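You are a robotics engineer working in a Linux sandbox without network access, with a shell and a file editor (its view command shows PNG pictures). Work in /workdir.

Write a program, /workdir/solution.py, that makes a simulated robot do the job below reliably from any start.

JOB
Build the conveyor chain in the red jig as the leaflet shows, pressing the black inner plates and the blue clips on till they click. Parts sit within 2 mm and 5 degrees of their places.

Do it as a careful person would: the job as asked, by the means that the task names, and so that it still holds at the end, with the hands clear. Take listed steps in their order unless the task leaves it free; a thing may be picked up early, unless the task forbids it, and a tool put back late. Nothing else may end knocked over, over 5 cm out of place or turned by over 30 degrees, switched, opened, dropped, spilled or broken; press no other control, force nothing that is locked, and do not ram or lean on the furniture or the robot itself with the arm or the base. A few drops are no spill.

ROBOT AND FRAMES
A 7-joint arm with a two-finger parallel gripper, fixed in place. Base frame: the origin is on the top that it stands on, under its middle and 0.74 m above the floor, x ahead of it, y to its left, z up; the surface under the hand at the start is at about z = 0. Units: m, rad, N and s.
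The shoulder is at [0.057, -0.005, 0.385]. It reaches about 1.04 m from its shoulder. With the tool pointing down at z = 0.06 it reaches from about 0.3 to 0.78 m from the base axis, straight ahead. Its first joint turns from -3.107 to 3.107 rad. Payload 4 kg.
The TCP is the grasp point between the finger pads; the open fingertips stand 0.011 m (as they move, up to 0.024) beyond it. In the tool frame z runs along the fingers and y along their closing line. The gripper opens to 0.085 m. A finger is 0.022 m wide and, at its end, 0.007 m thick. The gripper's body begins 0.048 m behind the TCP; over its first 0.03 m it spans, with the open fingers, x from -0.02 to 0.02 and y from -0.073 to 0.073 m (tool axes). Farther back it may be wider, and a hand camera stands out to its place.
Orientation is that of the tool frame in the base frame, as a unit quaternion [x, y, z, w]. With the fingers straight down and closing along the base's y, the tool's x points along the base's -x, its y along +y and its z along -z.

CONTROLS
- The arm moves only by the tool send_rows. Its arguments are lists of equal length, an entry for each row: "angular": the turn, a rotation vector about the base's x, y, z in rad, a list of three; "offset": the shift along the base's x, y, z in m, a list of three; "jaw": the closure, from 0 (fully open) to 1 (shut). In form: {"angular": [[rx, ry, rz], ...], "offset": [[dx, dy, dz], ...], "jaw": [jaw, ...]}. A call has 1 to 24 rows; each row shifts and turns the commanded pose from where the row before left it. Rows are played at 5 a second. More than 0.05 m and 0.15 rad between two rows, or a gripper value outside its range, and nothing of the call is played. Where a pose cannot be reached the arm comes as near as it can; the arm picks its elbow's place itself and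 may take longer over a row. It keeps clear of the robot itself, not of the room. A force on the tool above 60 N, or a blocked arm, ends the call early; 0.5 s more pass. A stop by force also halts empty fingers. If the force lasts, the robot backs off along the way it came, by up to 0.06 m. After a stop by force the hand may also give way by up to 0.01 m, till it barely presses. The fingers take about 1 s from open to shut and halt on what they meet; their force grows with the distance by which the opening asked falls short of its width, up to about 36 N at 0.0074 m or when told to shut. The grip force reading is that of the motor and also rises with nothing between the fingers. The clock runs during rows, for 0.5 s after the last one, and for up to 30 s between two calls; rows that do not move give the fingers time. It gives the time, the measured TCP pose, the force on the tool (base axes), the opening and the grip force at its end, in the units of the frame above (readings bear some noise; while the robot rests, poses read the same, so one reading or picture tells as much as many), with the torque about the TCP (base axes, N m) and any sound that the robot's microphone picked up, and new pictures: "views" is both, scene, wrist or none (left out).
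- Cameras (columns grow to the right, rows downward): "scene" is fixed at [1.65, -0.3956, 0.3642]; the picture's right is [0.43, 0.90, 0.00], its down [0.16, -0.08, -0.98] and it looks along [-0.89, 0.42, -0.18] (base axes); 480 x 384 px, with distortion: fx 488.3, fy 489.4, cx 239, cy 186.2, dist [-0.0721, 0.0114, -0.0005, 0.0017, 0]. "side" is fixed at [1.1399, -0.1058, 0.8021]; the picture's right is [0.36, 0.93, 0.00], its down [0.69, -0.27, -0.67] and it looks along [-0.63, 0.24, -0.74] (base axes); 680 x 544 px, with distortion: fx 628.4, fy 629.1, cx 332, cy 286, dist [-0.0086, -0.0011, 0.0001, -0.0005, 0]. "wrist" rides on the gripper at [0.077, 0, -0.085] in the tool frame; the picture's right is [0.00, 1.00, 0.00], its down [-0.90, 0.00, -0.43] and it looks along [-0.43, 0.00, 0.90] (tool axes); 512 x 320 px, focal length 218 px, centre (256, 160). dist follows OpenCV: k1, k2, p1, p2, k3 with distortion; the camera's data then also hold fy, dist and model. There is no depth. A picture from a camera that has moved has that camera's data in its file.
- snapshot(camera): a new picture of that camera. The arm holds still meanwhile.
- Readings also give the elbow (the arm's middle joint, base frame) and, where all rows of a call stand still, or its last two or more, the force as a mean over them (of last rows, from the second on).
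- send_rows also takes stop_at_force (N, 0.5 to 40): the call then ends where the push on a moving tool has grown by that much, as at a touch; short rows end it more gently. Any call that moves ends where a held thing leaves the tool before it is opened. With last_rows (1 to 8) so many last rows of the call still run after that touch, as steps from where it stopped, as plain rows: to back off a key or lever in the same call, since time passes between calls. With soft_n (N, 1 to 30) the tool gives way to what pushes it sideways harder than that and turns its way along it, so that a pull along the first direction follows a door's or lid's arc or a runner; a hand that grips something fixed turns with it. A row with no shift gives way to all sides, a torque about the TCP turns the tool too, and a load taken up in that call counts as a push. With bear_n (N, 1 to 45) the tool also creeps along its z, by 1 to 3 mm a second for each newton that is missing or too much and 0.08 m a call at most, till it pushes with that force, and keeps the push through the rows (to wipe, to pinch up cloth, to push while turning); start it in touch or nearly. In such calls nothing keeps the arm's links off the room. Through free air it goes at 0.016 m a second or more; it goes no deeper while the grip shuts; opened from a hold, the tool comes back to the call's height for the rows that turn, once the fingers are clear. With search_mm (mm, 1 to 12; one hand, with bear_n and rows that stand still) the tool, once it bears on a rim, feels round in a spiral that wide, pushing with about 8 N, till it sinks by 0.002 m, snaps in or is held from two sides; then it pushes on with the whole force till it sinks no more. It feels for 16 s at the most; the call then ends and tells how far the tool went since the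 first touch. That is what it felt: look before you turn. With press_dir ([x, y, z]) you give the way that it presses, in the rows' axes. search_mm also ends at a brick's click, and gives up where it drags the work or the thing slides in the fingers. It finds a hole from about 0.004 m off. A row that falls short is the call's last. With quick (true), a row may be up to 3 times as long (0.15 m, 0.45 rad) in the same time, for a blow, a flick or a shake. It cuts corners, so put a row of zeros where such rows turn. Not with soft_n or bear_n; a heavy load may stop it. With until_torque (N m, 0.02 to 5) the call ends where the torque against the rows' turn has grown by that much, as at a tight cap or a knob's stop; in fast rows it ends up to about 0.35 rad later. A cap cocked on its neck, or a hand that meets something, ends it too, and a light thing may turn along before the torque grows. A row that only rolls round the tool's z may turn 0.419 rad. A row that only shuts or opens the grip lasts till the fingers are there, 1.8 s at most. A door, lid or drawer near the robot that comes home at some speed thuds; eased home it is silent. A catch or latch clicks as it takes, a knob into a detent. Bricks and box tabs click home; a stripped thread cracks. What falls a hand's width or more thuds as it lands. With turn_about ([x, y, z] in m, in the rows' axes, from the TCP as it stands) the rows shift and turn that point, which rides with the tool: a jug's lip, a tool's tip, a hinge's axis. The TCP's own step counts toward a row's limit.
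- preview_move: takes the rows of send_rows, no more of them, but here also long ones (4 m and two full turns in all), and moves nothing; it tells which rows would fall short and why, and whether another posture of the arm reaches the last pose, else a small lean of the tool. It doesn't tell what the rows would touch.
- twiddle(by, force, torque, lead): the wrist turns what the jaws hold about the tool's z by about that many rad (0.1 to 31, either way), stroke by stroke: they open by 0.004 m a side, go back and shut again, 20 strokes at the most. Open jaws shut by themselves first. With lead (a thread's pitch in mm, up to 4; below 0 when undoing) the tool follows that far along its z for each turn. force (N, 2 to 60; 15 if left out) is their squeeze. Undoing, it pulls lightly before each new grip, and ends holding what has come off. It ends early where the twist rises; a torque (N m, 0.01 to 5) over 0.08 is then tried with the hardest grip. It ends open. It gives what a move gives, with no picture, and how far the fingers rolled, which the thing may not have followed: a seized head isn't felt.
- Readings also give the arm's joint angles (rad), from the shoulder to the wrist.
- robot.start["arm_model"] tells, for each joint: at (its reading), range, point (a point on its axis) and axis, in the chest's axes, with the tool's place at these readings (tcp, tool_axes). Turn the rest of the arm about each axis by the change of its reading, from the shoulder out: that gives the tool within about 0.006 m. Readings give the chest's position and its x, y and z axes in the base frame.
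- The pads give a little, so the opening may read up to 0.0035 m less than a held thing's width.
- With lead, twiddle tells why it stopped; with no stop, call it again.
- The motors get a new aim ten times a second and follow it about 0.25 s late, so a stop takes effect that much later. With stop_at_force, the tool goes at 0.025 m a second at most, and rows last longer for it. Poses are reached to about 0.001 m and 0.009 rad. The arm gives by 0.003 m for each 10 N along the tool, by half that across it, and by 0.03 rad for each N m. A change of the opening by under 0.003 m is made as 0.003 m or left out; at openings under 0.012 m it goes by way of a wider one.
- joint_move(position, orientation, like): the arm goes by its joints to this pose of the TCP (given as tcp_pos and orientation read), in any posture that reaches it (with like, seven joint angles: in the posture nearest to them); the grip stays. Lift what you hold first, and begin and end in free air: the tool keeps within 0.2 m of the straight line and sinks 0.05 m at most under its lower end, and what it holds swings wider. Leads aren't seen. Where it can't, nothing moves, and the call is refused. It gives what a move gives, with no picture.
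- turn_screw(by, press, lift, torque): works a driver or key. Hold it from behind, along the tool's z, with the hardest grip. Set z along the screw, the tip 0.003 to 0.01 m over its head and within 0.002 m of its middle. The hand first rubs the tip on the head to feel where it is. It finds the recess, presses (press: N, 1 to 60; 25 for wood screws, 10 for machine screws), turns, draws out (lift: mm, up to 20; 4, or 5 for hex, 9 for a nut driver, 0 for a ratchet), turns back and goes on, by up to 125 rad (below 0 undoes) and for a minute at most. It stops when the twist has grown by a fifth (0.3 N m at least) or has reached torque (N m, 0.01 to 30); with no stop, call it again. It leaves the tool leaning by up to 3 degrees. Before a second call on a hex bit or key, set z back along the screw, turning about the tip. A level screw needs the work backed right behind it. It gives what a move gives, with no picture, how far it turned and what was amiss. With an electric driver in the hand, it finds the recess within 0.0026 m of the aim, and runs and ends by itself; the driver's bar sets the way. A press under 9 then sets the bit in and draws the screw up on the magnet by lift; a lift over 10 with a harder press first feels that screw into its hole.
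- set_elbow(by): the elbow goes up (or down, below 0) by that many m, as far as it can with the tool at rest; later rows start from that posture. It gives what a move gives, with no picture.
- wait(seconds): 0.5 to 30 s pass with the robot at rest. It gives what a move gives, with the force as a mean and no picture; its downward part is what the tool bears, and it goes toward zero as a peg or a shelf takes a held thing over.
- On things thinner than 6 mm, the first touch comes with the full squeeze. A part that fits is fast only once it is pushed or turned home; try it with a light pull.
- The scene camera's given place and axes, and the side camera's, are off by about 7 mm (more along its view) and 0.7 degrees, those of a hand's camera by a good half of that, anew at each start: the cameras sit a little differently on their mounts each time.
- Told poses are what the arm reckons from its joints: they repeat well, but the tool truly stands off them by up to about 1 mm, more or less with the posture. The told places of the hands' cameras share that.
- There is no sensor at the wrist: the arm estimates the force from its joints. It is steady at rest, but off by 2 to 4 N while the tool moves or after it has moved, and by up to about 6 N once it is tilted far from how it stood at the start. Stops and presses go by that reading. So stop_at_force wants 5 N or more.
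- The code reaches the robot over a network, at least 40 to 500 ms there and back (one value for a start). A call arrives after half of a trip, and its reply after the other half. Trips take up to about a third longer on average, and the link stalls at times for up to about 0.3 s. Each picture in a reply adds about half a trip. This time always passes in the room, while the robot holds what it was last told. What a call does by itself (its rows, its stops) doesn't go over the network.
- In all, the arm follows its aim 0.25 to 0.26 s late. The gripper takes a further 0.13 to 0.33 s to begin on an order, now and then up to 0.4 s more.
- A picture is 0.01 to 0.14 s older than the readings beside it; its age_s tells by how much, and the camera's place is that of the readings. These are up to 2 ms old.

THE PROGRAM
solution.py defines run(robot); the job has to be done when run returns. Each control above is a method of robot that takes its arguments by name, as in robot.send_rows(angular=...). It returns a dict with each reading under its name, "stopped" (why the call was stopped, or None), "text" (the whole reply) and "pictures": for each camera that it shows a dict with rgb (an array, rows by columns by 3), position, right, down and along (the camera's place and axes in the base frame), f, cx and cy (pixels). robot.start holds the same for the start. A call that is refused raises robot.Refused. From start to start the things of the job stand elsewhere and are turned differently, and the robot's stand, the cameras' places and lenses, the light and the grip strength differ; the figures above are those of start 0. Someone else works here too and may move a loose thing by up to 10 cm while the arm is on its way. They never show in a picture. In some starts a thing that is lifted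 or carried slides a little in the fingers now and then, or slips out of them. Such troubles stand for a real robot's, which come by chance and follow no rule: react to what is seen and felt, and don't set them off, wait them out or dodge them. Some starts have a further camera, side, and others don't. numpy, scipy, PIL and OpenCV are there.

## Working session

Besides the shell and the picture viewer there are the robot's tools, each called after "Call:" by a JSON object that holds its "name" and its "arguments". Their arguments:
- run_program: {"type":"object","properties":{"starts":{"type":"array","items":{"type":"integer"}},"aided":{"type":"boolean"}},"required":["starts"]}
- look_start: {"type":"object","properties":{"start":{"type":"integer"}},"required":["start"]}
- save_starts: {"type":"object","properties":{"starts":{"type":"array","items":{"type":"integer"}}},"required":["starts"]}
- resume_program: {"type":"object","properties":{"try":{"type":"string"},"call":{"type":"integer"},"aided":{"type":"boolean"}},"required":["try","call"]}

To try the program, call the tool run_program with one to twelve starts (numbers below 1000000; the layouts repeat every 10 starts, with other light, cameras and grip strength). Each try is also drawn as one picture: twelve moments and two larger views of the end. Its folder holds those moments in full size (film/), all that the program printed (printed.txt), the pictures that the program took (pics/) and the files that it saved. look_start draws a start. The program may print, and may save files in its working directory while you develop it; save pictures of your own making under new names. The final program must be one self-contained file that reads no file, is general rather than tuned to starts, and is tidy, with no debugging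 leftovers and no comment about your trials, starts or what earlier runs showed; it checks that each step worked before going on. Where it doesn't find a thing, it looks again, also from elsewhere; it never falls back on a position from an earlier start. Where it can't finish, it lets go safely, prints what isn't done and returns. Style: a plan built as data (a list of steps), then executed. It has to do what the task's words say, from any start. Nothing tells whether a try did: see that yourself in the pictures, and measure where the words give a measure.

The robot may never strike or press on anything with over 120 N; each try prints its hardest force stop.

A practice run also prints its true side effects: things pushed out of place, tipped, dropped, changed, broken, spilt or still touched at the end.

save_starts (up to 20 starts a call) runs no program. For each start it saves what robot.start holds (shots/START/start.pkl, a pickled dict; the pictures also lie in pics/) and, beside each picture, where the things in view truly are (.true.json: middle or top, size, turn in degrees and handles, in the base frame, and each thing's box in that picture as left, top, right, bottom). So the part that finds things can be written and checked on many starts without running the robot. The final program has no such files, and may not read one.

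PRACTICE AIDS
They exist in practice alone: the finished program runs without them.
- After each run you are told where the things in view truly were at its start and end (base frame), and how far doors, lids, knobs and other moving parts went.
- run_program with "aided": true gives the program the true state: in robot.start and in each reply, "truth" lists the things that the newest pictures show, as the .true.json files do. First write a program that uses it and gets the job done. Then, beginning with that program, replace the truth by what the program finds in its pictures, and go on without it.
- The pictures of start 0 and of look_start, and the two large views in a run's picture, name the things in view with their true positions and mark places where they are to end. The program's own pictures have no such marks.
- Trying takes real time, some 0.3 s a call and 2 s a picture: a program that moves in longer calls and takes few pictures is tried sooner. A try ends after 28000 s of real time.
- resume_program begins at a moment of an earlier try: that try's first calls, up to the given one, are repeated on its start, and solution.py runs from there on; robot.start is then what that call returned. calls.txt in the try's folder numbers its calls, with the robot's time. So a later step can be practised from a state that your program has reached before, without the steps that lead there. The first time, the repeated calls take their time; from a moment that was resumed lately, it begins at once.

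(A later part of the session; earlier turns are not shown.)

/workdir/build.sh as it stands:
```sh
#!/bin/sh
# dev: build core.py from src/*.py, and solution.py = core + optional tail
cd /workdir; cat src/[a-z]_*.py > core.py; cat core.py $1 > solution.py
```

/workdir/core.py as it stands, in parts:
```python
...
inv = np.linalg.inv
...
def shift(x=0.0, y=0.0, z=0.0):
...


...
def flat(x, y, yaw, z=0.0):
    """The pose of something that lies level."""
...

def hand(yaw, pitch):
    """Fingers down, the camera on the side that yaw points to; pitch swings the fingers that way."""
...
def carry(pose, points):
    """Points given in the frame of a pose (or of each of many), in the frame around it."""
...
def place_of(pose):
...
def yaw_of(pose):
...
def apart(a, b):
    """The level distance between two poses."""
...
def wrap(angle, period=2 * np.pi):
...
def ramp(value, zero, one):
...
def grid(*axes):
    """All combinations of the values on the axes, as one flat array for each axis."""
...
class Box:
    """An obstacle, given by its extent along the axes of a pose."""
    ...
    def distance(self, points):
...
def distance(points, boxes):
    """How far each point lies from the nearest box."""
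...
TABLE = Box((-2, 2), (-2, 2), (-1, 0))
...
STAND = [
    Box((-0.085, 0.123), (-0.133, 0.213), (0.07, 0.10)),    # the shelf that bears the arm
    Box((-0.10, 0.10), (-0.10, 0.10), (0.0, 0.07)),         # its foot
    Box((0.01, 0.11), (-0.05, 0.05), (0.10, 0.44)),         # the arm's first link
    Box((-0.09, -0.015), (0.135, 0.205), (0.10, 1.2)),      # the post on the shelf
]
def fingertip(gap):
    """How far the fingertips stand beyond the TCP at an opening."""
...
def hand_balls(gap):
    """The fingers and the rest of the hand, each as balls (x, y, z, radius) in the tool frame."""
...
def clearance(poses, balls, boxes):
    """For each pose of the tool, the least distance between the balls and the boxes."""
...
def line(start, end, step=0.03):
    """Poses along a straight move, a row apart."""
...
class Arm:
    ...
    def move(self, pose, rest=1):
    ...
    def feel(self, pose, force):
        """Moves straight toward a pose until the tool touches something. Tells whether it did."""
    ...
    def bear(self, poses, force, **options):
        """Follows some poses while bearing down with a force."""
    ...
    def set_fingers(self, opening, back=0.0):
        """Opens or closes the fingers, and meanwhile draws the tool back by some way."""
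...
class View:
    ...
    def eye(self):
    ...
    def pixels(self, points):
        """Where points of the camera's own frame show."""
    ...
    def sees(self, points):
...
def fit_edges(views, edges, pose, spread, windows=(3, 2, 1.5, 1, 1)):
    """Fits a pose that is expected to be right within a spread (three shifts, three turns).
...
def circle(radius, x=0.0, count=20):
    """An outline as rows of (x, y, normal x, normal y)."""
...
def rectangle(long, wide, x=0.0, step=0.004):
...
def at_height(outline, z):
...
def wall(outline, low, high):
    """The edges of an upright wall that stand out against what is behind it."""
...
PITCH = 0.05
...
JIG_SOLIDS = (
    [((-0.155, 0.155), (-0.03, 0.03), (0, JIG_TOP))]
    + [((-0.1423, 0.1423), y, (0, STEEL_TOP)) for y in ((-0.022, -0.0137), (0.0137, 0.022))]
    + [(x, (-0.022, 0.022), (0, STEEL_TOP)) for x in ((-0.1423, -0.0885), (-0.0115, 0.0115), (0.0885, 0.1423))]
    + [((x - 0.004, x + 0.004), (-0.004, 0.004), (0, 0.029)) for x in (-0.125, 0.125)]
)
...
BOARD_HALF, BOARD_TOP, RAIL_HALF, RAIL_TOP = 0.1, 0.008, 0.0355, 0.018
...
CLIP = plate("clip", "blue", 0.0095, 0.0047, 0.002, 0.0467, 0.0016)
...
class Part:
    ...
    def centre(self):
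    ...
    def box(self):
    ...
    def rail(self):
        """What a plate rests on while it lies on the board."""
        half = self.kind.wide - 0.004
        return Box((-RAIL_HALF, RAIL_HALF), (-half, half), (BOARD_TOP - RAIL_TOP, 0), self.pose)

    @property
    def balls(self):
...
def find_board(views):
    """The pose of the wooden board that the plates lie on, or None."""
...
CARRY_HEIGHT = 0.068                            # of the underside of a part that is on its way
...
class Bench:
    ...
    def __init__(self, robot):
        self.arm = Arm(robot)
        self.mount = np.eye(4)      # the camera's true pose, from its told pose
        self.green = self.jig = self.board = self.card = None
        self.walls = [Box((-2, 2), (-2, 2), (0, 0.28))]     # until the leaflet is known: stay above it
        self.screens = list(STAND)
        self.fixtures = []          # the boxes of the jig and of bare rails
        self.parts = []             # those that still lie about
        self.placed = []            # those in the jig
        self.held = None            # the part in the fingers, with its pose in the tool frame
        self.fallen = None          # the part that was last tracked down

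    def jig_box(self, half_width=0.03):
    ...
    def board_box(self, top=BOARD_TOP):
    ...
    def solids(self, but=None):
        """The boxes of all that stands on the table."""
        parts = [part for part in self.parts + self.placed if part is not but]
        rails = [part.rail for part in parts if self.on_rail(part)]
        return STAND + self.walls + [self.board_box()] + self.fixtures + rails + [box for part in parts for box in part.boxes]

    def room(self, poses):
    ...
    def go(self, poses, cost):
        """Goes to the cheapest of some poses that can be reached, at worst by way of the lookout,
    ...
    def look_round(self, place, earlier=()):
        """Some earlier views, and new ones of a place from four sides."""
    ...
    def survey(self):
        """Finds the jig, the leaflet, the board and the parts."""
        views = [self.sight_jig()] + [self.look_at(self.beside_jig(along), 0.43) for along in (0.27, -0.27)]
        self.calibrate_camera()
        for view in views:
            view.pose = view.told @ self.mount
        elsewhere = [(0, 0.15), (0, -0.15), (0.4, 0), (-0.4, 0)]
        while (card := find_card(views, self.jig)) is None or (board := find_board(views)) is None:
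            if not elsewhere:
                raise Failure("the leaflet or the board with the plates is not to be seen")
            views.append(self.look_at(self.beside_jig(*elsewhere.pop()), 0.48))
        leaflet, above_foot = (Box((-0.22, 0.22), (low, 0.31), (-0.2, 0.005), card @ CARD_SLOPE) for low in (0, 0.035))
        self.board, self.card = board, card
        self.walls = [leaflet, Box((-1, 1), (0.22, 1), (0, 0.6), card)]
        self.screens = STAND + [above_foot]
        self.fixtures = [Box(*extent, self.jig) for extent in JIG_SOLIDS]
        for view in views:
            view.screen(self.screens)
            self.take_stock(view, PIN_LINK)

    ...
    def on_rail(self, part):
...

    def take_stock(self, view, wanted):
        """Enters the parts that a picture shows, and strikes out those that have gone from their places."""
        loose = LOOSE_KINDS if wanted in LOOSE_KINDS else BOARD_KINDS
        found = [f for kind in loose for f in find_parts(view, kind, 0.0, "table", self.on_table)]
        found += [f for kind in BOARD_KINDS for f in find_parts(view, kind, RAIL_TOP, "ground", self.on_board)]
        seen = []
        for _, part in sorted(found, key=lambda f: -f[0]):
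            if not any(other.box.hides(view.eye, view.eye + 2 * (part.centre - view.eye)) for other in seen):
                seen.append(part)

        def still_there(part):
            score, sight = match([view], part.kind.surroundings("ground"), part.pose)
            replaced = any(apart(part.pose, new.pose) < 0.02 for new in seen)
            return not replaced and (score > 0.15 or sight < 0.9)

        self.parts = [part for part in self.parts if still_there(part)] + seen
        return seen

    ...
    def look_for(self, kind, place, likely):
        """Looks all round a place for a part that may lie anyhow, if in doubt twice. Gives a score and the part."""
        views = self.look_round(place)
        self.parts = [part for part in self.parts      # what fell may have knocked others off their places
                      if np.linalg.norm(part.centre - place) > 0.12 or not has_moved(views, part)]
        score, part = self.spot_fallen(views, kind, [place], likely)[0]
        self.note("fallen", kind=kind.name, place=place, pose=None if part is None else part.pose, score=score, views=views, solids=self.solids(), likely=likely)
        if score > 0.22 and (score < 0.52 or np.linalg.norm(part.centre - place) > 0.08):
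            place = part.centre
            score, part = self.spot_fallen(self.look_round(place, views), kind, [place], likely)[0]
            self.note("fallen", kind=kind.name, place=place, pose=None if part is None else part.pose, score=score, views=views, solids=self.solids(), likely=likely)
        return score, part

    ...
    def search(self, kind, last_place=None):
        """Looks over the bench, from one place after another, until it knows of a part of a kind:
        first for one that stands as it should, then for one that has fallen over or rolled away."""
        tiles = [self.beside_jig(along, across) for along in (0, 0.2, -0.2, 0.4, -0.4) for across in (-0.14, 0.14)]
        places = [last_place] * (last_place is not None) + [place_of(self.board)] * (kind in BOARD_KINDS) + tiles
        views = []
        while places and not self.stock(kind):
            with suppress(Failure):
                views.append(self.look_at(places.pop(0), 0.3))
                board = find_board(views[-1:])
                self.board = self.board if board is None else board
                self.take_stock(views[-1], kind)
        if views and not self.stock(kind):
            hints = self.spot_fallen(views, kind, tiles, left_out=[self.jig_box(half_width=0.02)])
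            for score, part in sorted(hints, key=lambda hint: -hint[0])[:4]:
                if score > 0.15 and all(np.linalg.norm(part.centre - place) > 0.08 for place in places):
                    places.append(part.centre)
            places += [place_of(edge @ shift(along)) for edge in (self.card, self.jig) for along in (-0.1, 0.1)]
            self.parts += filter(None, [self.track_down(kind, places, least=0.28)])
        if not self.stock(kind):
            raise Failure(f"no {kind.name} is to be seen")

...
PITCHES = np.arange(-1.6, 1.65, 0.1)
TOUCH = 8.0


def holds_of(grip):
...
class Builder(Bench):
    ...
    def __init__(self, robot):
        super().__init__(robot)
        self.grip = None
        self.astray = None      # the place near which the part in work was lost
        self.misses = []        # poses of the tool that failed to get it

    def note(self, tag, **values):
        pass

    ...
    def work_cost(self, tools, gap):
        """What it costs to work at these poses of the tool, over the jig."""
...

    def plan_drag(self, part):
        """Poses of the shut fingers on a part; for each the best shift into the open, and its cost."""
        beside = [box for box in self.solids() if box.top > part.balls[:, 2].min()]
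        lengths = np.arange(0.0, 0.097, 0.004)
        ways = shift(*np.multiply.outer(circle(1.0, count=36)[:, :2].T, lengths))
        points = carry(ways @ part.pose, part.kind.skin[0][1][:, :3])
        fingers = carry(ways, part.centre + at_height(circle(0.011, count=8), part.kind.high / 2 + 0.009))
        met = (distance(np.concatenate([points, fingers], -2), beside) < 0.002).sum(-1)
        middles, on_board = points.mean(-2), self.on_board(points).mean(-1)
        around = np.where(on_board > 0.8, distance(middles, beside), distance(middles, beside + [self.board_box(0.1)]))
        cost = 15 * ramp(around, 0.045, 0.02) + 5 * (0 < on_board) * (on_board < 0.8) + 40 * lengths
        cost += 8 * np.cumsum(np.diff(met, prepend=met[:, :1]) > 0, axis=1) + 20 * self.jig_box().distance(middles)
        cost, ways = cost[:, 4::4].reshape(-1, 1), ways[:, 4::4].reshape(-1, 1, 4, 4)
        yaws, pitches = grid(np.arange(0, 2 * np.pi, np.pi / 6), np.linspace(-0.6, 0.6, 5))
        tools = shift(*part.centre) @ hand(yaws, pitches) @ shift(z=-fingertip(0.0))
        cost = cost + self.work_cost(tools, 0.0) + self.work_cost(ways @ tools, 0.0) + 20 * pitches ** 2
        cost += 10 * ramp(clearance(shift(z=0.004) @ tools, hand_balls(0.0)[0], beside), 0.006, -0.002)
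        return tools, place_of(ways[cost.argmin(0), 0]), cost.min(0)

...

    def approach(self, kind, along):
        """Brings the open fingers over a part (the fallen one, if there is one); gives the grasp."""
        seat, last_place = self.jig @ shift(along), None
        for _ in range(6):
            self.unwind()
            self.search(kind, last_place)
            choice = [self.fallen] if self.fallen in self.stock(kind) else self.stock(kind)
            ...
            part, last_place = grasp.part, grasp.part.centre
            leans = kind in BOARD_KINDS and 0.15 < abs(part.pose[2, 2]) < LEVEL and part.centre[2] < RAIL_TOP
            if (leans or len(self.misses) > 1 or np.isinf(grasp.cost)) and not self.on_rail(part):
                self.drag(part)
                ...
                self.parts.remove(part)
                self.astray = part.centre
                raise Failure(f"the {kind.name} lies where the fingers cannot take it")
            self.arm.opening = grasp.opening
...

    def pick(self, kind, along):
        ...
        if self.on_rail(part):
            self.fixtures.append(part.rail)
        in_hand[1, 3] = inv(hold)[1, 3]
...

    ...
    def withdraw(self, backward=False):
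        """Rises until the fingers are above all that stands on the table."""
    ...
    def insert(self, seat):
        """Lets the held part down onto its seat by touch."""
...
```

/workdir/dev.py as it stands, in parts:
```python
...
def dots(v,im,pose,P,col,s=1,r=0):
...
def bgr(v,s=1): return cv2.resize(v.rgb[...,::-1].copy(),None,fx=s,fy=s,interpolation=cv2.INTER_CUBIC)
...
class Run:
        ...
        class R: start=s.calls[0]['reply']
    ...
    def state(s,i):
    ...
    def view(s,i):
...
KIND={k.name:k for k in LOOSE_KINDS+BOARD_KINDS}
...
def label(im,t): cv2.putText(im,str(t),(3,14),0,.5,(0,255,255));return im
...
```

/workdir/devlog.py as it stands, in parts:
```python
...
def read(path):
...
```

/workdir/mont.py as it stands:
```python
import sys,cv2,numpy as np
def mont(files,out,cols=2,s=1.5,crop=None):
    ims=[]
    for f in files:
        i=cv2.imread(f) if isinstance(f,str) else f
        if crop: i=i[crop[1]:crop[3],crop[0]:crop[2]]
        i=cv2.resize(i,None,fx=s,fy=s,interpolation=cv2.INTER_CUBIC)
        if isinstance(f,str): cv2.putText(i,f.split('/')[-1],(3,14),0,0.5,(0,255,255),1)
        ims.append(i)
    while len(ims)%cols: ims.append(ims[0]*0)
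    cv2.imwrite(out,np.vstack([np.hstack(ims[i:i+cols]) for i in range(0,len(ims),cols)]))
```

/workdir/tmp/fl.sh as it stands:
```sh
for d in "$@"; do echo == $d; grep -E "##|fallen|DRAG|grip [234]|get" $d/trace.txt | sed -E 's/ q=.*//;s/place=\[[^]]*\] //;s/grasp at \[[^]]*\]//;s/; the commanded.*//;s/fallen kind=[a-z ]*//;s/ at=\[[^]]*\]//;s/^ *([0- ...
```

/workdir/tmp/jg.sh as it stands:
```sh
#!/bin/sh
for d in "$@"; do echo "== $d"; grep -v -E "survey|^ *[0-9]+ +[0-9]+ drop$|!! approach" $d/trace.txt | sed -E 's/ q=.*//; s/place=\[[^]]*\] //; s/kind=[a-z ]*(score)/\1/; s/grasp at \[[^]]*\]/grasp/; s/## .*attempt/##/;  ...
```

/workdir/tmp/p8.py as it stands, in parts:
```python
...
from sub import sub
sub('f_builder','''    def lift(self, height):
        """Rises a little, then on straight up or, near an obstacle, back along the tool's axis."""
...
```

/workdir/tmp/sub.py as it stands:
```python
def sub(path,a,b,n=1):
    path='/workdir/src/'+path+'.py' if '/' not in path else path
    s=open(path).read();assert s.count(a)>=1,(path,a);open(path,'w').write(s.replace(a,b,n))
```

```bash
cd /workdir && grep -E "fallen kind=inner" runs/037_start9/trace.txt | head -12 | sed -E 's/^ *([0-9]+).*place=(\[[^]]*\]) score=([0-9.]+) at=/\1 \2 \3 /;s/tilt=/t/;s/\.[0-9]+([],])/\1/g' | awk '{printf "%s | ", $0} END{print ""}'; cat > tmp/dv.py <<'EOF'
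"usage: dv.py RUN:call ... : first view of a 'fallen' note with the fit and the following drag (cyan)"
import sys;sys.path.insert(0,'/workdir')
from dev import *
ims=[];RR={}
for a in sys.argv[1:]:
    d,c=a.split(':');R=RR[d]=RR.get(d) or Run('runs/'+d);n=[n for n in R.notes if n['call']>=int(c) and n['tag']=='fallen'][0];c=n['call'];K=KIND[n['kind']];P=Part(K,n['pose'])
    V=[R.view(i) for i in [p for p in R.pics if p<=int(c)][-4:]]
    v=min(V,key=lambda v:np.hypot(*(v.eye-P.centre)[:2])/v.eye[2]+10*(not v.sees(P.centre[None])[0]))
    im=bgr(v,3);dots(v,im,P.pose,K.edges[::2],(255,0,255),3,1)
    j=next((i for i in range(c,min(c+25,len(R.calls))) if 'bear_n' in R.calls[i]['kw']),None)
    if j:
        pts=np.array([place_of(R.state(i)@shift(z=fingertip(0))) for i in (j-1,j,j+1)]);dots(v,im,np.eye(4),pts,(255,255,0),3,4)
        T=R.state(j-1)@shift(z=fingertip(0));dots(v,im,T,at_height(rectangle(.011,.007,step=.002),0),(0,255,0),3,1)
    c0=np.int32(3*v.pixels(carry(inv(v.pose),P.centre[None]))[0]);x,y=np.clip(c0-225,0,(1536-450,960-450));ims.append(label(im[y:y+450,x:x+450].copy(),'%s:%d'%(d[4:],c)))
mont(ims,'tmp/a.png',3,1)
EOF
python tmp/dv.py 037_start63:189 037_start70:125 037_start9:380 037_start66:91 037_start21:142 037_start21:365
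```

```text
331 [70, -43, -0] 0.46 [48, -106, 12] t73.59 | 342 [47, -107, 13] 0.45 [48, -106, 12] t73.47 | 357 [74, -125, 13] 0.47 [74, -125, 12] t74.74 | 369 [73, -127, 13] 0.47 [74, -125, 12] t74.96 | 383 [88, -122, 13] 0.50 [82, -123, 13] t74.98 | 395 [81, -125, 13] 0.48 [82, -123, 12] t75.19 | 409 [96, -120, 13] 0.50 [97, -118, 12] t74.80 | 425 [96, -120, 13] 0.52 [97, -118, 12] t74.90 | 443 [109, -111, 13] 0.48 [112, -109, 12] t74.40 | 453 [111, -110, 13] 0.49 [111, -109, 13] t74.52 | 469 [117, -96, 13] 0.47 [118, -98, 12] t74.35 | 479 [117, -99, 13] 0.49 [118, -98, 13] t74.40 | 
```

View /workdir/tmp/a.png

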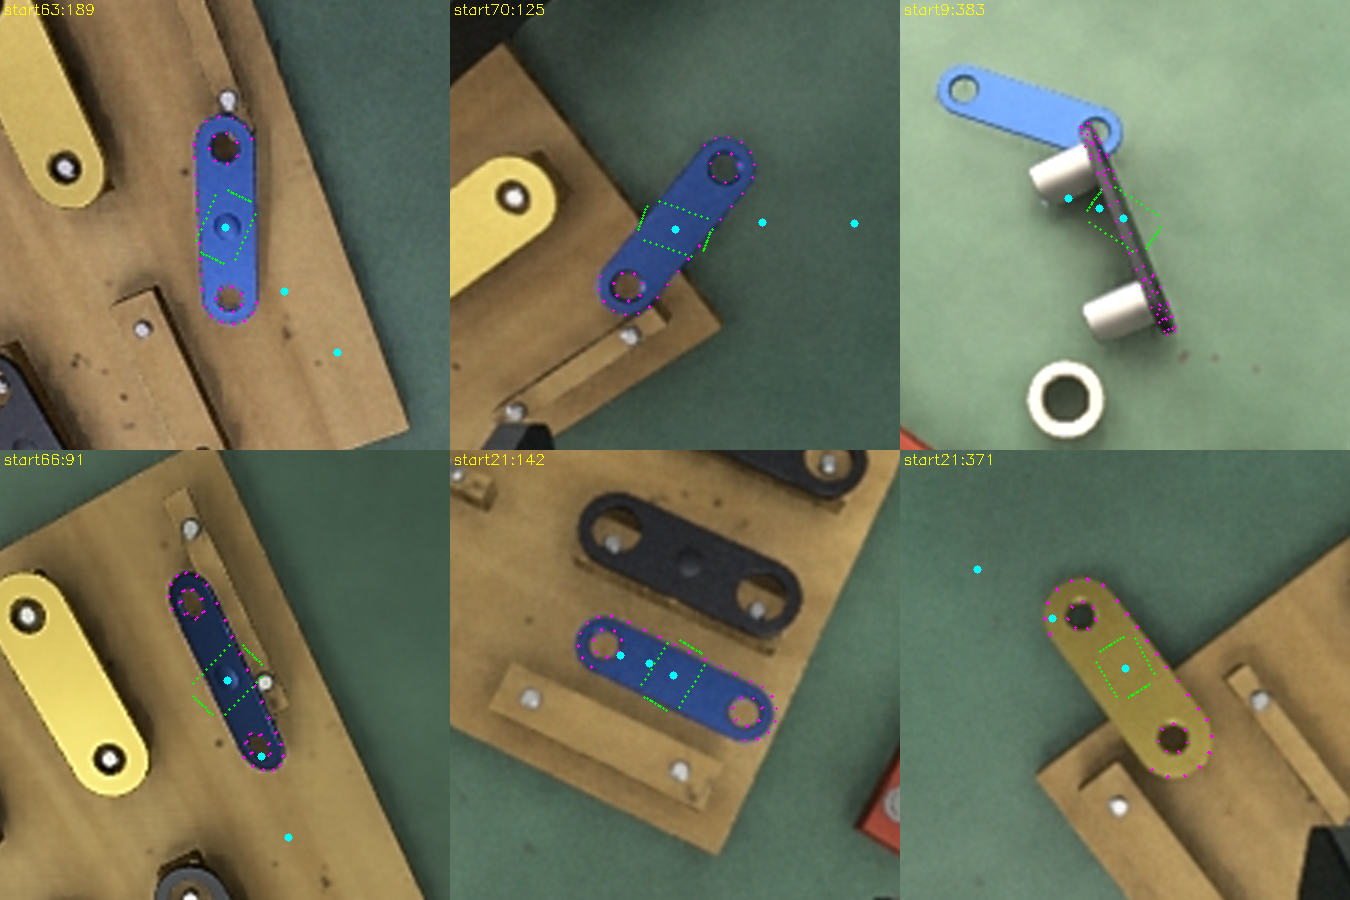

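```bash
cd /workdir && cat > tmp/p9.py <<'EOF'
import sys; sys.path.insert(0,'/workdir/tmp')
from sub import sub
sub('d_things','''BOARD_PATTERN = [''','''BOARD_EDGES = wall(rectangle(BOARD_HALF, BOARD_HALF, step=0.01), 0.0, BOARD_TOP)
BOARD_PATTERN = [''')
sub('d_things','''(0.01, 0.08))
    return pose if score > 0.35 else None''','''(0.01, 0.08))
    if score < 0.35:
        return None
    return fit_edges(views, BOARD_EDGES, pose, (0.004, 0.004, 0, 0, 0, 0.04), (5, 3, 2, 1.5))[0]''')
EOF
python tmp/p9.py; ./build.sh tail_juggle.py; cat > tmp/bd.py <<'EOF'
import sys,pickle,re;sys.path.insert(0,'/workdir')
from dev import *
for d in sys.argv[1:]:
    R=Run('runs/'+d);c=[n for n in R.notes if n['tag']=='survey'][0]['call'];P=[p for p in R.pics if p<=c]
    V=[R.view(i) for i in P[-10:-7]];B=find_board(V)
    if B is None: print(d,'no board');continue
    out=['old %.1f'%(apart(B,R.b.board)*1e3)]
    N=[n for n in R.notes if n['tag']=='fallen' and apart(shift(*n['place']),B)<.2]
    for n in N[::max(1,len(N)//9)]:
        V=[R.view(i) for i in [p for p in R.pics if p<=n['call']][-4:]];t=time.time();b=find_board(V)
        out.append('%d:none'%n['call'] if b is None else '%d:%.1f,%.1f'%(n['call'],apart(b,B)*1e3,np.degrees(wrap(yaw_of(b)-yaw_of(B),np.pi/2))))
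    print(d,' '.join(out),'%.1fs'%(time.time()-t),flush=True)
EOF
(OMP_NUM_THREADS=1 python tmp/bd.py 037_start66 029_start87 037_start21 037_start9 028_start70 > tmp/e0.txt 2>&1 & OMP_NUM_THREADS=1 python tmp/bd.py 037_start63 037_start70 037_start87 028_start76 028_start77 027_start67 > tmp/e1.txt 2>&1; wait); cat tmp/e0.txt tmp/e1.txt
```

```text
037_start66 old 3.0 59:2.7,-0.1 113:31.9,-11.2 168:32.1,-11.0 217:32.2,-11.1 261:32.5,-11.0 316:32.2,-11.1 363:32.3,-11.0 416:31.8,-10.7 465:32.7,-11.3 507:32.2,-11.0 562:32.3,-11.0 615:31.9,-11.0 643:31.9,-11.0 0.4s
029_start87 old 0.8 291:0.8,-0.1 371:0.5,-0.1 403:51.3,-9.3 437:51.2,-9.5 466:51.2,-9.5 496:51.7,-9.6 531:51.6,-9.6 560:51.6,-9.6 0.5s
037_start21 old 0.9 51:0.6,-0.0 86:1.3,-0.3 130:1.3,-0.3 158:1.3,-0.3 185:1.0,-0.3 214:1.2,-0.3 241:1.1,-0.3 266:1.1,-0.3 325:0.8,-0.3 354:1.2,-0.3 387:1.0,-0.3 423:1.0,-0.3 0.3s
037_start9 old 2.8 47:1.1,-0.0 66:0.9,-0.0 90:1.2,-0.1 109:1.2,-0.1 132:1.7,0.2 153:2.0,0.0 202:1.4,-0.1 234:1.3,0.0 262:1.3,0.1 292:1.7,-0.1 0.5s
028_start70 old 3.4 53:1.1,0.0 102:64.5,20.5 171:64.3,21.3 207:64.1,21.3 262:88.7,11.1 322:88.8,11.1 594:83.6,5.9 634:85.3,6.2 669:85.2,6.2 0.3s
037_start63 old 1.9 69:0.8,0.0 155:0.9,-0.0 222:0.5,-0.1 287:0.7,-0.1 357:0.6,-0.2 428:0.8,-0.1 498:0.7,-0.2 581:0.7,-0.2 692:0.3,-0.2 0.5s
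037_start70 old 2.7 58:3.0,-0.1 125:2.3,-0.3 207:1.5,0.1 280:1.6,-0.0 351:1.4,-0.0 416:1.5,-0.1 498:0.8,-0.0 531:1.1,-0.1 571:1.2,-0.1 624:2.2,-0.2 692:4.0,1.1 0.4s
037_start87 old 1.1 54:0.4,-0.1 73:0.2,-0.1 96:0.7,-0.1 140:2.0,0.1 164:0.5,-0.0 212:0.8,-0.1 234:0.6,-0.2 259:0.8,-0.1 294:0.4,-0.2 309:1.6,-0.1 0.3s
028_start76 old 2.3 61:0.6,0.2 98:1.7,-0.6 115:0.8,-0.6 177:3.5,-0.5 198:3.3,-0.5 248:1.9,-0.9 274:1.9,-0.8 0.5s
028_start77 old 1.0 54:0.1,-0.1 85:0.3,-0.1 124:0.3,-0.1 146:0.5,-0.1 171:0.6,-0.0 207:0.5,-0.2 233:0.3,-0.3 252:0.7,-0.2 0.5s
027_start67 old 1.5 55:1.5,-0.1 104:1.4,-0.1 139:2.6,0.8 195:2.4,1.0 231:2.9,1.0 271:3.8,0.9 312:3.5,1.0 360:3.4,0.9 399:2.8,1.0 451:3.6,0.9 517:3.6,1.1 0.3s
```

```bash
cd /workdir && grep -E "fallen|DRAG" runs/029_start87/trace.txt | sed -n '2,9p' | cut -c1-130; grep -E "fallen|DRAG" runs/028_start70/trace.txt | sed -n '1,12p' | cut -c1-130; for r in "029_start87 372 398" "028_start70 54 95" "028_start70 208 255" "037_start66 92 104"; do set -- $r; python tmp/calls.py runs/$1 $2 $3 | grep -B1 bear_n | cut -c1-165; echo; done; python tmp/dv.py 029_start87:371 029_start87:400 028_start70:53 028_start70:100 028_start70:207 028_start70:260
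```

```text
291   737    fallen kind=outer plate place=[-192.5, 91.3, -0.0] score=0.67 at=[-232.8, 124.1, 8.0] tilt=0.00 true=0.7mm,180
371   914    fallen kind=clip place=[-334.0, 61.6, -0.0] score=0.57 at=[-339.0, 35.4, 8.0] tilt=0.00 true=0.6mm,180
379   949  DRAG 
403   998    fallen kind=clip place=[-425.8, 76.2, 9.0] score=0.81 at=[-415.7, 65.5, 8.0] tilt=0.00
437  1072    fallen kind=clip place=[-415.7, 65.5, 9.0] score=0.82 at=[-415.6, 66.4, 8.0] tilt=0.00 true=0.7mm,180
466  1137    fallen kind=clip place=[-415.6, 66.4, 9.0] score=0.82 at=[-415.6, 66.4, 8.0] tilt=0.00 true=0.7mm,180
476  1166  DRAG 
496  1209    fallen kind=clip place=[-424.8, 79.5, 9.0] score=0.76 at=[-419.8, 71.2, 8.0] tilt=0.00 true=0.7mm,180
 53   119    fallen kind=clip place=[-314.7, 47.4, -0.2] score=0.50 at=[-331.5, 91.4, 9.9] tilt=6.98 true=2.1mm,0
 78   175    fallen kind=clip place=[-331.5, 91.3, 10.9] score=0.47 at=[-331.6, 91.4, 7.8] tilt=0.00 true=0.3mm,0
 86   208  DRAG 
102   241    fallen kind=clip place=[-427.2, 82.9, 8.8] score=0.56 at=[-414.2, 86.1, 7.8] tilt=0.00 true=0.7mm,0
134   316    fallen kind=clip place=[-414.2, 86.1, 8.8] score=0.61 at=[-415.5, 82.7, 7.8] tilt=0.00 true=0.8mm,0
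171   395    fallen kind=clip place=[-415.5, 82.7, 8.8] score=0.42 at=[-382.1, -6.9, 19.8] tilt=0.00 true=2.1mm,0
189   441    fallen kind=clip place=[-382.1, -6.9, 20.8] score=0.45 at=[-381.6, -7.4, 18.7] tilt=0.00 true=1.3mm,0
207   484    fallen kind=clip place=[-381.6, -7.4, 19.7] score=0.73 at=[-415.1, 82.7, 7.8] tilt=0.00 true=1.0mm,0
232   532    fallen kind=clip place=[-415.1, 82.7, 8.8] score=0.44 at=[-415.2, 82.6, 9.6] tilt=4.67 true=2.1mm,0
242   563  DRAG 
262   604    fallen kind=clip place=[-424.5, 117.3, 10.6] score=0.33 at=[-426.5, 112.2, 10.1] tilt=18.11 true=2.3mm,0
291   663    fallen kind=clip place=[-426.5, 111.9, 11.1] score=0.25 at=[-426.6, 112.3, 7.8] tilt=0.00 true=0.3mm,0
376 send_rows rows 23 d [-0.     0.    -0.072] {'stop_at_force': 8.0} t 935.1 [0.1641, 0.2761, 0.0355] F [-0.4, 2.2, 1.4] gap 0.0 26.1 q  stopped in row 23: the forc
377 send_rows rows 24 d [-0.043  0.02   0.   ] {'bear_n': 8.0, 'press_dir': [0, 0, -1]} t 940.8 [0.1223, 0.2949, 0.0338] F [4.6, 0.0, 7.8] gap 0.0 23.6 q    
378 send_rows rows 24 d [-0.043  0.02   0.   ] {'bear_n': 8.0, 'press_dir': [0, 0, -1]} t 946.5 [0.0784, 0.315, 0.0339] F [3.7, -0.7, 8.4] gap 0.0 23.4 q    

83 send_rows rows 23 d [ 0.    -0.    -0.072] {'stop_at_force': 8.0} t 194.4 [0.1726, 0.2829, 0.0442] F [-0.4, 0.5, 0.1] gap 0.0 25.8 q  stopped in row 20: the force
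84 send_rows rows 24 d [-0.048 -0.004  0.   ] {'bear_n': 8.0, 'press_dir': [0, 0, -1]} t 200.1 [0.1255, 0.2808, 0.044] F [0.0, -0.1, 9.7] gap 0.0 25.9 q    
85 send_rows rows 24 d [-0.048 -0.004  0.   ] {'bear_n': 8.0, 'press_dir': [0, 0, -1]} t 205.7 [0.0773, 0.2763, 0.0443] F [1.4, 0.8, 7.8] gap 0.0 26.4 q    

239 send_rows rows 23 d [-0.     0.    -0.072] {'stop_at_force': 8.0} t 554.1 [0.0855, 0.2755, 0.0443] F [-2.8, -1.2, -0.1] gap 0.0 18.6 q  stopped in row 21: the fo
240 send_rows rows 12 d [-0.005  0.017  0.   ] {'bear_n': 8.0, 'press_dir': [0, 0, -1]} t 557.3 [0.0812, 0.2909, 0.0444] F [-1.7, -6.5, 6.2] gap 0.0 23.2 q    
241 send_rows rows 12 d [-0.005  0.017  0.   ] {'bear_n': 8.0, 'press_dir': [0, 0, -1]} t 560.6 [0.0769, 0.3074, 0.0442] F [-0.2, -5.0, 8.4] gap 0.0 22.9 q    

99 send_rows rows 23 d [-0.     0.    -0.072] {'stop_at_force': 8.0} t 211.4 [0.1622, 0.3579, 0.0454] F [0.3, 1.4, 0.2] gap 0.0 28.4 q  stopped in row 22: the force 
100 send_rows rows 14 d [0.029 0.003 0.   ] {'bear_n': 3.0, 'press_dir': [0, 0, -1]} t 215.0 [0.1897, 0.3616, 0.0423] F [-2.6, 1.5, 2.9] gap 0.0 28.7 q    
101 send_rows rows 14 d [0.029 0.003 0.   ] {'bear_n': 3.0, 'press_dir': [0, 0, -1]} t 218.6 [0.2196, 0.3634, 0.0421] F [0.3, -2.2, 2.2] gap 0.0 28.0 q    
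```

View /workdir/tmp/a.png

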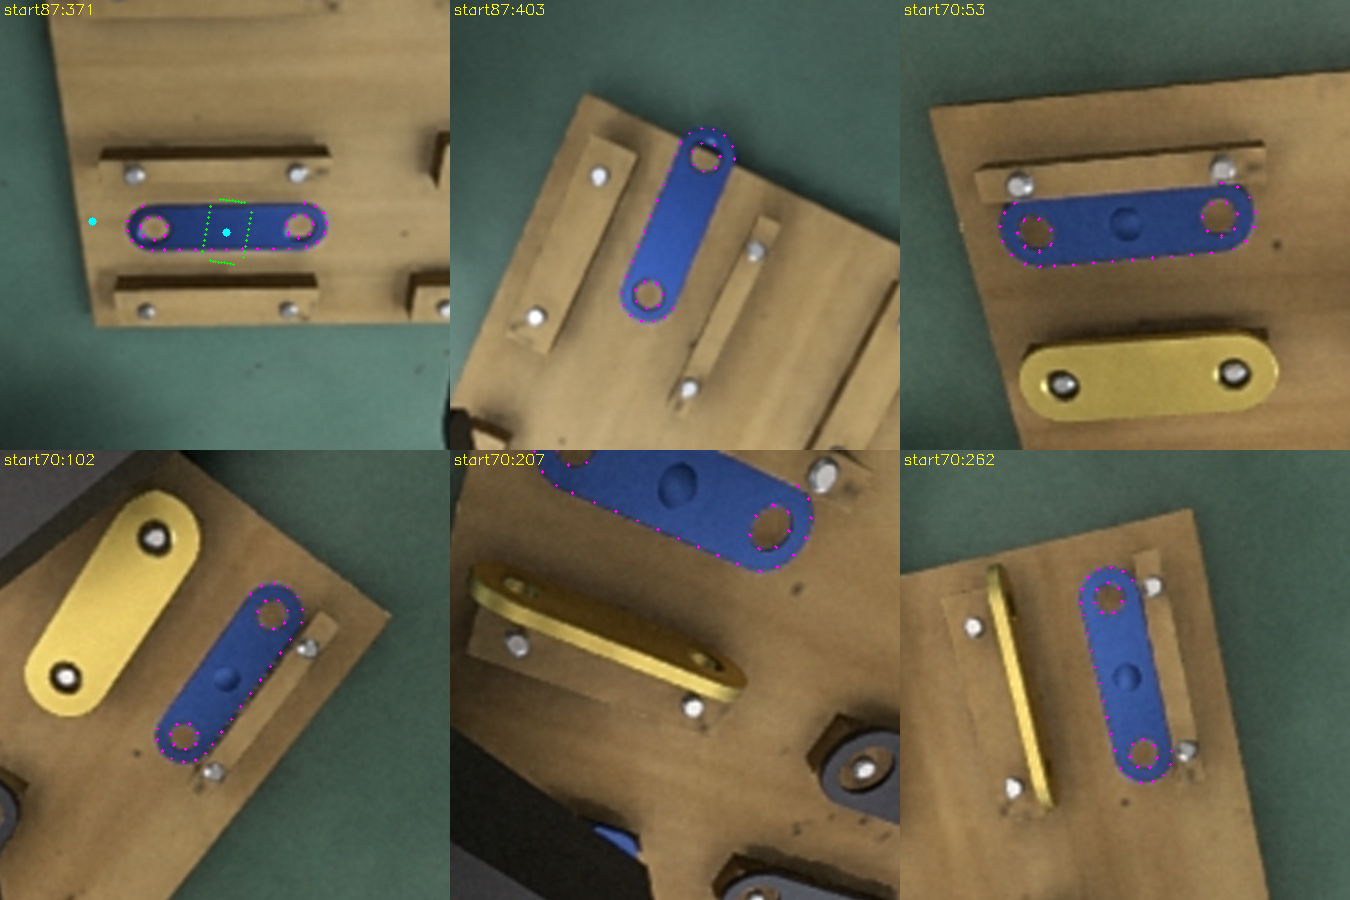

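```bash
cd /workdir; python - <<'EOF'
import glob,re
# outcome of the action that followed a sighting of a tilted plate
for f in sorted(glob.glob('runs/02[5-9]_*/trace.txt')):
    L=open(f).read().split('\n');out=[]
    for i,l in enumerate(L):
        m=re.search(r'fallen kind=(inner|outer|clip).*at=\[.*, (.*)\] tilt=([\d.]+)',l)
        if m and 4<float(m[3])<70 and 'grasp at' in L[i+1]:
            out.append('%s t%d z%d %s'%(m[1],float(m[3]),float(m[2]),'FAIL '+L[i+2][-32:] if '##' in L[i+2] else 'ok'))
    if out: print(f[5:16],' | '.join(out)[:500])
EOF
```

```text
025_start23 inner t23 z5 ok | inner t22 z6 FAIL did not close on the inner plate | inner t23 z5 FAIL did not close on the inner plate | inner t22 z5 FAIL did not close on the inner plate | inner t21 z5 FAIL ded pose is now the measured one | inner t22 z5 FAIL did not close on the inner plate | inner t21 z5 FAIL did not close on the inner plate
026_start23 inner t6 z19 FAIL ded pose is now the measured one
027_start60 outer t33 z15 ok
027_start63 clip t11 z20 FAIL ingers did not close on the clip | clip t24 z24 FAIL ingers did not close on the clip | clip t20 z21 FAIL ingers did not close on the clip | inner t6 z12 FAIL did not close on the inner plate | inner t5 z19 ok | inner t10 z13 FAIL did not close on the inner plate
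027_start66 outer t15 z17 ok
027_start67 inner t8 z14 FAIL did not close on the inner plate | inner t11 z13 ok
028_start70 inner t6 z23 ok
028_start73 clip t11 z20 ok | clip t16 z17 ok
028_start76 outer t7 z20 ok | clip t26 z24 ok
028_start78 outer t12 z13 FAIL did not close on the outer plate | clip t15 z16 FAIL ded pose is now the measured one | clip t14 z16 ok | clip t14 z8 FAIL ingers did not close on the clip
029_start98 outer t18 z18 ok
```

```bash
cd /workdir && cat > tmp/p10.py <<'EOF'
import sys; sys.path.insert(0,'/workdir/tmp')
from sub import sub
sub('d_things','''        """What a plate rests on while it lies on the board."""
        half = self.kind.wide - 0.004
        return Box((-RAIL_HALF, RAIL_HALF), (-half, half), (BOARD_TOP - RAIL_TOP, 0), self.pose)
''','''        """The boxes of what a plate rests on while it lies on the board: a bar with two pegs."""
        half, around = self.kind.wide - 0.004, (-0.002, 0.002)
        pegs = [Box(around, around, (0, 0.004), self.pose @ shift(x)) for x in (-PITCH / 2, PITCH / 2)]
        return [Box((-RAIL_HALF, RAIL_HALF), (-half, half), (BOARD_TOP - RAIL_TOP, 0), self.pose)] + pegs
''')
sub('d_things','''    return fit_edges(views, BOARD_EDGES, pose, (0.004, 0.004, 0, 0, 0, 0.04), (5, 3, 2, 1.5))[0]''',
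'''    return fit_edges(views, BOARD_EDGES, pose, (0.004, 0.004, 0, 0, 0, 0.04), (5, 3, 2, 1.5))[0]''')
sub('e_bench','''        self.green = self.jig = self.board = self.card = None
''','''        self.green = self.jig = self.card = self.board = self.board_home = None
''')
sub('e_bench','''        self.fixtures = []          # the boxes of the jig and of bare rails
        self.parts = []             # those that still lie about
''','''        self.parts = []             # those that still lie about
        self.taken = []             # those taken off their rails, as they lay there
''')
sub('e_bench','''        rails = [part.rail for part in parts if self.on_rail(part)]
        return STAND + self.walls + [self.board_box()] + self.fixtures + rails + [box for part in parts for box in part.boxes]
''','''        return (STAND + self.walls + [self.board_box()] + [Box(*extent, self.jig) for extent in JIG_SOLIDS]
                + [box for part in parts + self.taken if self.on_rail(part) for box in part.rail]
                + [box for part in parts for box in part.boxes])
''')
sub('e_bench','''        self.board, self.card = board, card
''','''        self.card, self.board, self.board_home = card, board, board
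''')
sub('e_bench','''        self.fixtures = [Box(*extent, self.jig) for extent in JIG_SOLIDS]
''','')
sub('e_bench','''    def take_stock(self, view, wanted):''','''    def follow_board(self, views):
        """If some pictures show that the board has shifted, enters that for all that is on its rails."""
        board = find_board(views)
        if board is None:
            return
        twist = wrap(yaw_of(board) - yaw_of(self.board), np.pi / 2)
        board = flat(*place_of(board)[:2], yaw_of(self.board) + twist)
        if apart(board, self.board) + BOARD_HALF * abs(twist) > 0.005:
            for part in filter(self.on_rail, self.parts + self.taken):
                part.pose = board @ inv(self.board) @ part.pose
            self.board = board

    def take_stock(self, view, wanted):''')
sub('e_bench','''        views = self.look_round(place)
        self.parts = [part''','''        views = self.look_round(place)
        if self.board_box().distance(place) < 0.06:
            self.follow_board(views)
        self.parts = [part''')
sub('e_bench','''                board = find_board(views[-1:])
                self.board = self.board if board is None else board
''','''                if views[-1].sees(carry(self.board, BOARD_EDGES[:, :3])).mean() > 0.7:
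                    self.follow_board(views[-1:])
''')
sub('f_builder','self.fixtures.append(part.rail)','self.taken.append(part)')
s=open('/workdir/src/f_builder.py').read()
a=s.index('    def plan_drag(');b=s.index('    def approach(')
s=s[:a]+'''    def ways_out(self, part, beside):
        """Strokes that start a part on its way into the open, and their costs."""
        directions, lengths = circle(1.0, count=36)[:, :2].T, np.arange(0.0, 0.097, 0.004)
        ways = shift(*np.multiply.outer(directions, lengths))
        strokes = shift(*np.multiply.outer(directions, np.minimum(1.2 * lengths, STROKE)))
        points = carry(ways @ part.pose, part.kind.skin[0][1][:, :3])
        fingers = carry(ways, part.centre + at_height(circle(0.011, count=8), part.kind.high / 2 + 0.009))
        met = (distance(np.concatenate([points, fingers], -2), beside) < 0.002).sum(-1)
        middles, on_board = points.mean(-2), self.on_board(points).mean(-1)
        room = np.where(on_board > 0.8, distance(middles, beside), distance(middles, beside + [self.board_box(0.1)]))
        cost = 15 * ramp(room, 0.045, 0.02) + 5 * (0 < on_board) * (on_board < 0.8) + 40 * lengths
        cost += 8 * np.cumsum(np.diff(met, prepend=met[:, :1]) > 0, axis=1) + 20 * self.jig_box().distance(middles)
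        cost += 20 * on_board[0, 0] * ramp(apart(strokes @ self.board, self.board_home), 0.05, 0.07)
        return strokes[:, 4::4].reshape(-1, 4, 4), cost[:, 4::4].ravel()

    def footholds(self, part, beside):
        """The best poses in which the shut fingers can bear on a part, and their costs."""
        kind = part.kind
        yaws, pitches, x, y = grid(np.arange(12) * np.pi / 6, np.linspace(-0.6, 0.6, 5), (-0.3, 0, 0.3), (-0.45, 0, 0.45))
        places = place_of(part.pose @ shift(x * kind.long, y * kind.wide, kind.high / 2))
        tools = shift(*places.T) @ hand(yaws, pitches) @ shift(z=-fingertip(0.0))
        room = clearance(shift(z=0.004) @ tools, hand_balls(0.0)[0], beside)
        cost = self.work_cost(tools, 0.0) + 20 * pitches ** 2 + 5 * np.hypot(x, y) + 25 * ramp(room, 0.005, -0.002)
        best = np.argsort(cost)[:60]
        return tools[best], cost[best]

    def drag(self, part):
        """Bears on a part that the fingers can't get round, and draws it toward the open."""
        arm = self.arm
        self.parts.remove(part)
        self.astray, self.misses, self.dragged = part.centre, [], True
        beside = [box for box in self.solids() if box.top > part.balls[:, 2].min()]
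        (strokes, way_cost), (tools, tool_cost) = self.ways_out(part, beside), self.footholds(part, beside)
        cost = way_cost[:, None] + tool_cost + self.work_cost(strokes[:, None] @ tools, 0.0)
        best = self.go(shift(z=CARRY_HEIGHT) @ tools, cost.min(0))
        stroke = strokes[cost[:, best].argmin()]
        arm.set_fingers(0.0)
        arm.feel(shift(z=-0.006) @ tools[best], TOUCH)
        if clearance(arm.pose, hand_balls(0.0)[0], [TABLE]) < part.box.top + 0.004:     # not on something else
            lightly = part.level and self.on_board(part.centre)     # or else the loose board comes along
            self.astray = part.centre + 0.7 * place_of(stroke)
            arm.bear(np.concatenate([[arm.aim] * 6, line(arm.aim, stroke @ arm.aim, 0.003)]), 4.0 if lightly else TOUCH)
        self.withdraw()

'''+s[b:]
open('/workdir/src/f_builder.py','w').write(s)
sub('f_builder','''TOUCH = 8.0
''','''TOUCH = 8.0
STROKE = 0.045      # the longest way that a part is dragged between two looks at it
''')
sub('f_builder','''failed to get it

''','''failed to get it
        self.dragged = False    # whether the last attempt at it was a drag

''')
sub('f_builder','''            if (leans or len(self.misses) > 1 or np.isinf(grasp.cost)) and not self.on_rail(part):''',
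'''            awkward = leans and not self.dragged or len(self.misses) > 1 or np.isinf(grasp.cost)
            if awkward and not self.on_rail(part):''')
sub('f_builder','''        self.astray = part.centre
        arm.move(tool @''','''        self.astray, self.dragged = part.centre, False
        arm.move(tool @''')
EOF
python tmp/p10.py; grep -n fixtures src/* dev.py tmp/*.py | head -5; ./build.sh tail_juggle.py
cat > tmp/js.sh <<'EOF'
for d in "$@"; do echo == $d; grep -E "##|Error|Traceback" $d/trace.txt | sed -E 's/; the commanded.*//;s/^ *([0-9]+) +[0-9]+ +## /\1 /;s/, attempt /#/;s/the [a-z ]* had to be drawn into the open first/DRAG/;s/ plate//g;s/stopped in row [0-9]*: //;s/the fingers //;s/ (on|over) the.*//;s/get //' | cut -c1-70 | awk '{printf "%s | ", $0} END{print ""}'; done
EOF
python - <<'EOF'
from dev import *
import core
R=Run('runs/028_start70');n=[n for n in R.notes if n['call']==78 and n['tag']=='fallen'][0];b=R.b;b.board_home=b.board
b.taken=[p for p in b.parts if p.kind is CLIP and apart(p.pose,n['pose'])<.04];b.parts=[p for p in b.parts if p not in b.taken]
part=Part(CLIP,n['pose']);t=time.time();beside=[x for x in b.solids() if x.top>part.balls[:,2].min()]
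(s,wc),(T,tc)=b.ways_out(part,beside),b.footholds(part,beside);c=wc[:,None]+tc+b.work_cost(s[:,None]@T,0.);i=c.min(0).argmin()
print(len(b.taken),time.time()-t,c.min(),inv(part.pose)@T[i]@shift(z=fingertip(0)),inv(part.pose)[:3,:3]@place_of(s[c[:,i].argmin()]),clearance(T[i],hand_balls(0.)[0],[TABLE]))
EOF
```

```text
tmp/evfall.py:10:    b.parts=[Part(KIND[k],p) for k,p in e['parts']];b.placed=[Part(KIND[k],p) for k,p in e['placed']];b.fixtures=[Box(*x,b.jig) for x in JIG_SOLIDS]
tmp/fall3.py:9:    b.fixtures=[Box(*e,b.jig) for e in JIG_SOLIDS]
tmp/keep_solution.py:950:        self.fixtures = []          # the boxes of the jig and of bare rails
tmp/keep_solution.py:971:        return STAND + self.walls + [self.board_box()] + self.fixtures + parts
tmp/keep_solution.py:1094:        self.fixtures = [Box(*extent, self.jig) for extent in JIG_SOLIDS]
1 0.8864059448242188 26.141804894785388 [[-0.722  0.485  0.494 -0.01 ]
 [ 0.4    0.875 -0.274  0.004]
 [-0.565  0.    -0.825  0.001]
 [ 0.     0.     0.     1.   ]] [0.045 0.005 0.   ] 0.004348845145873418
```

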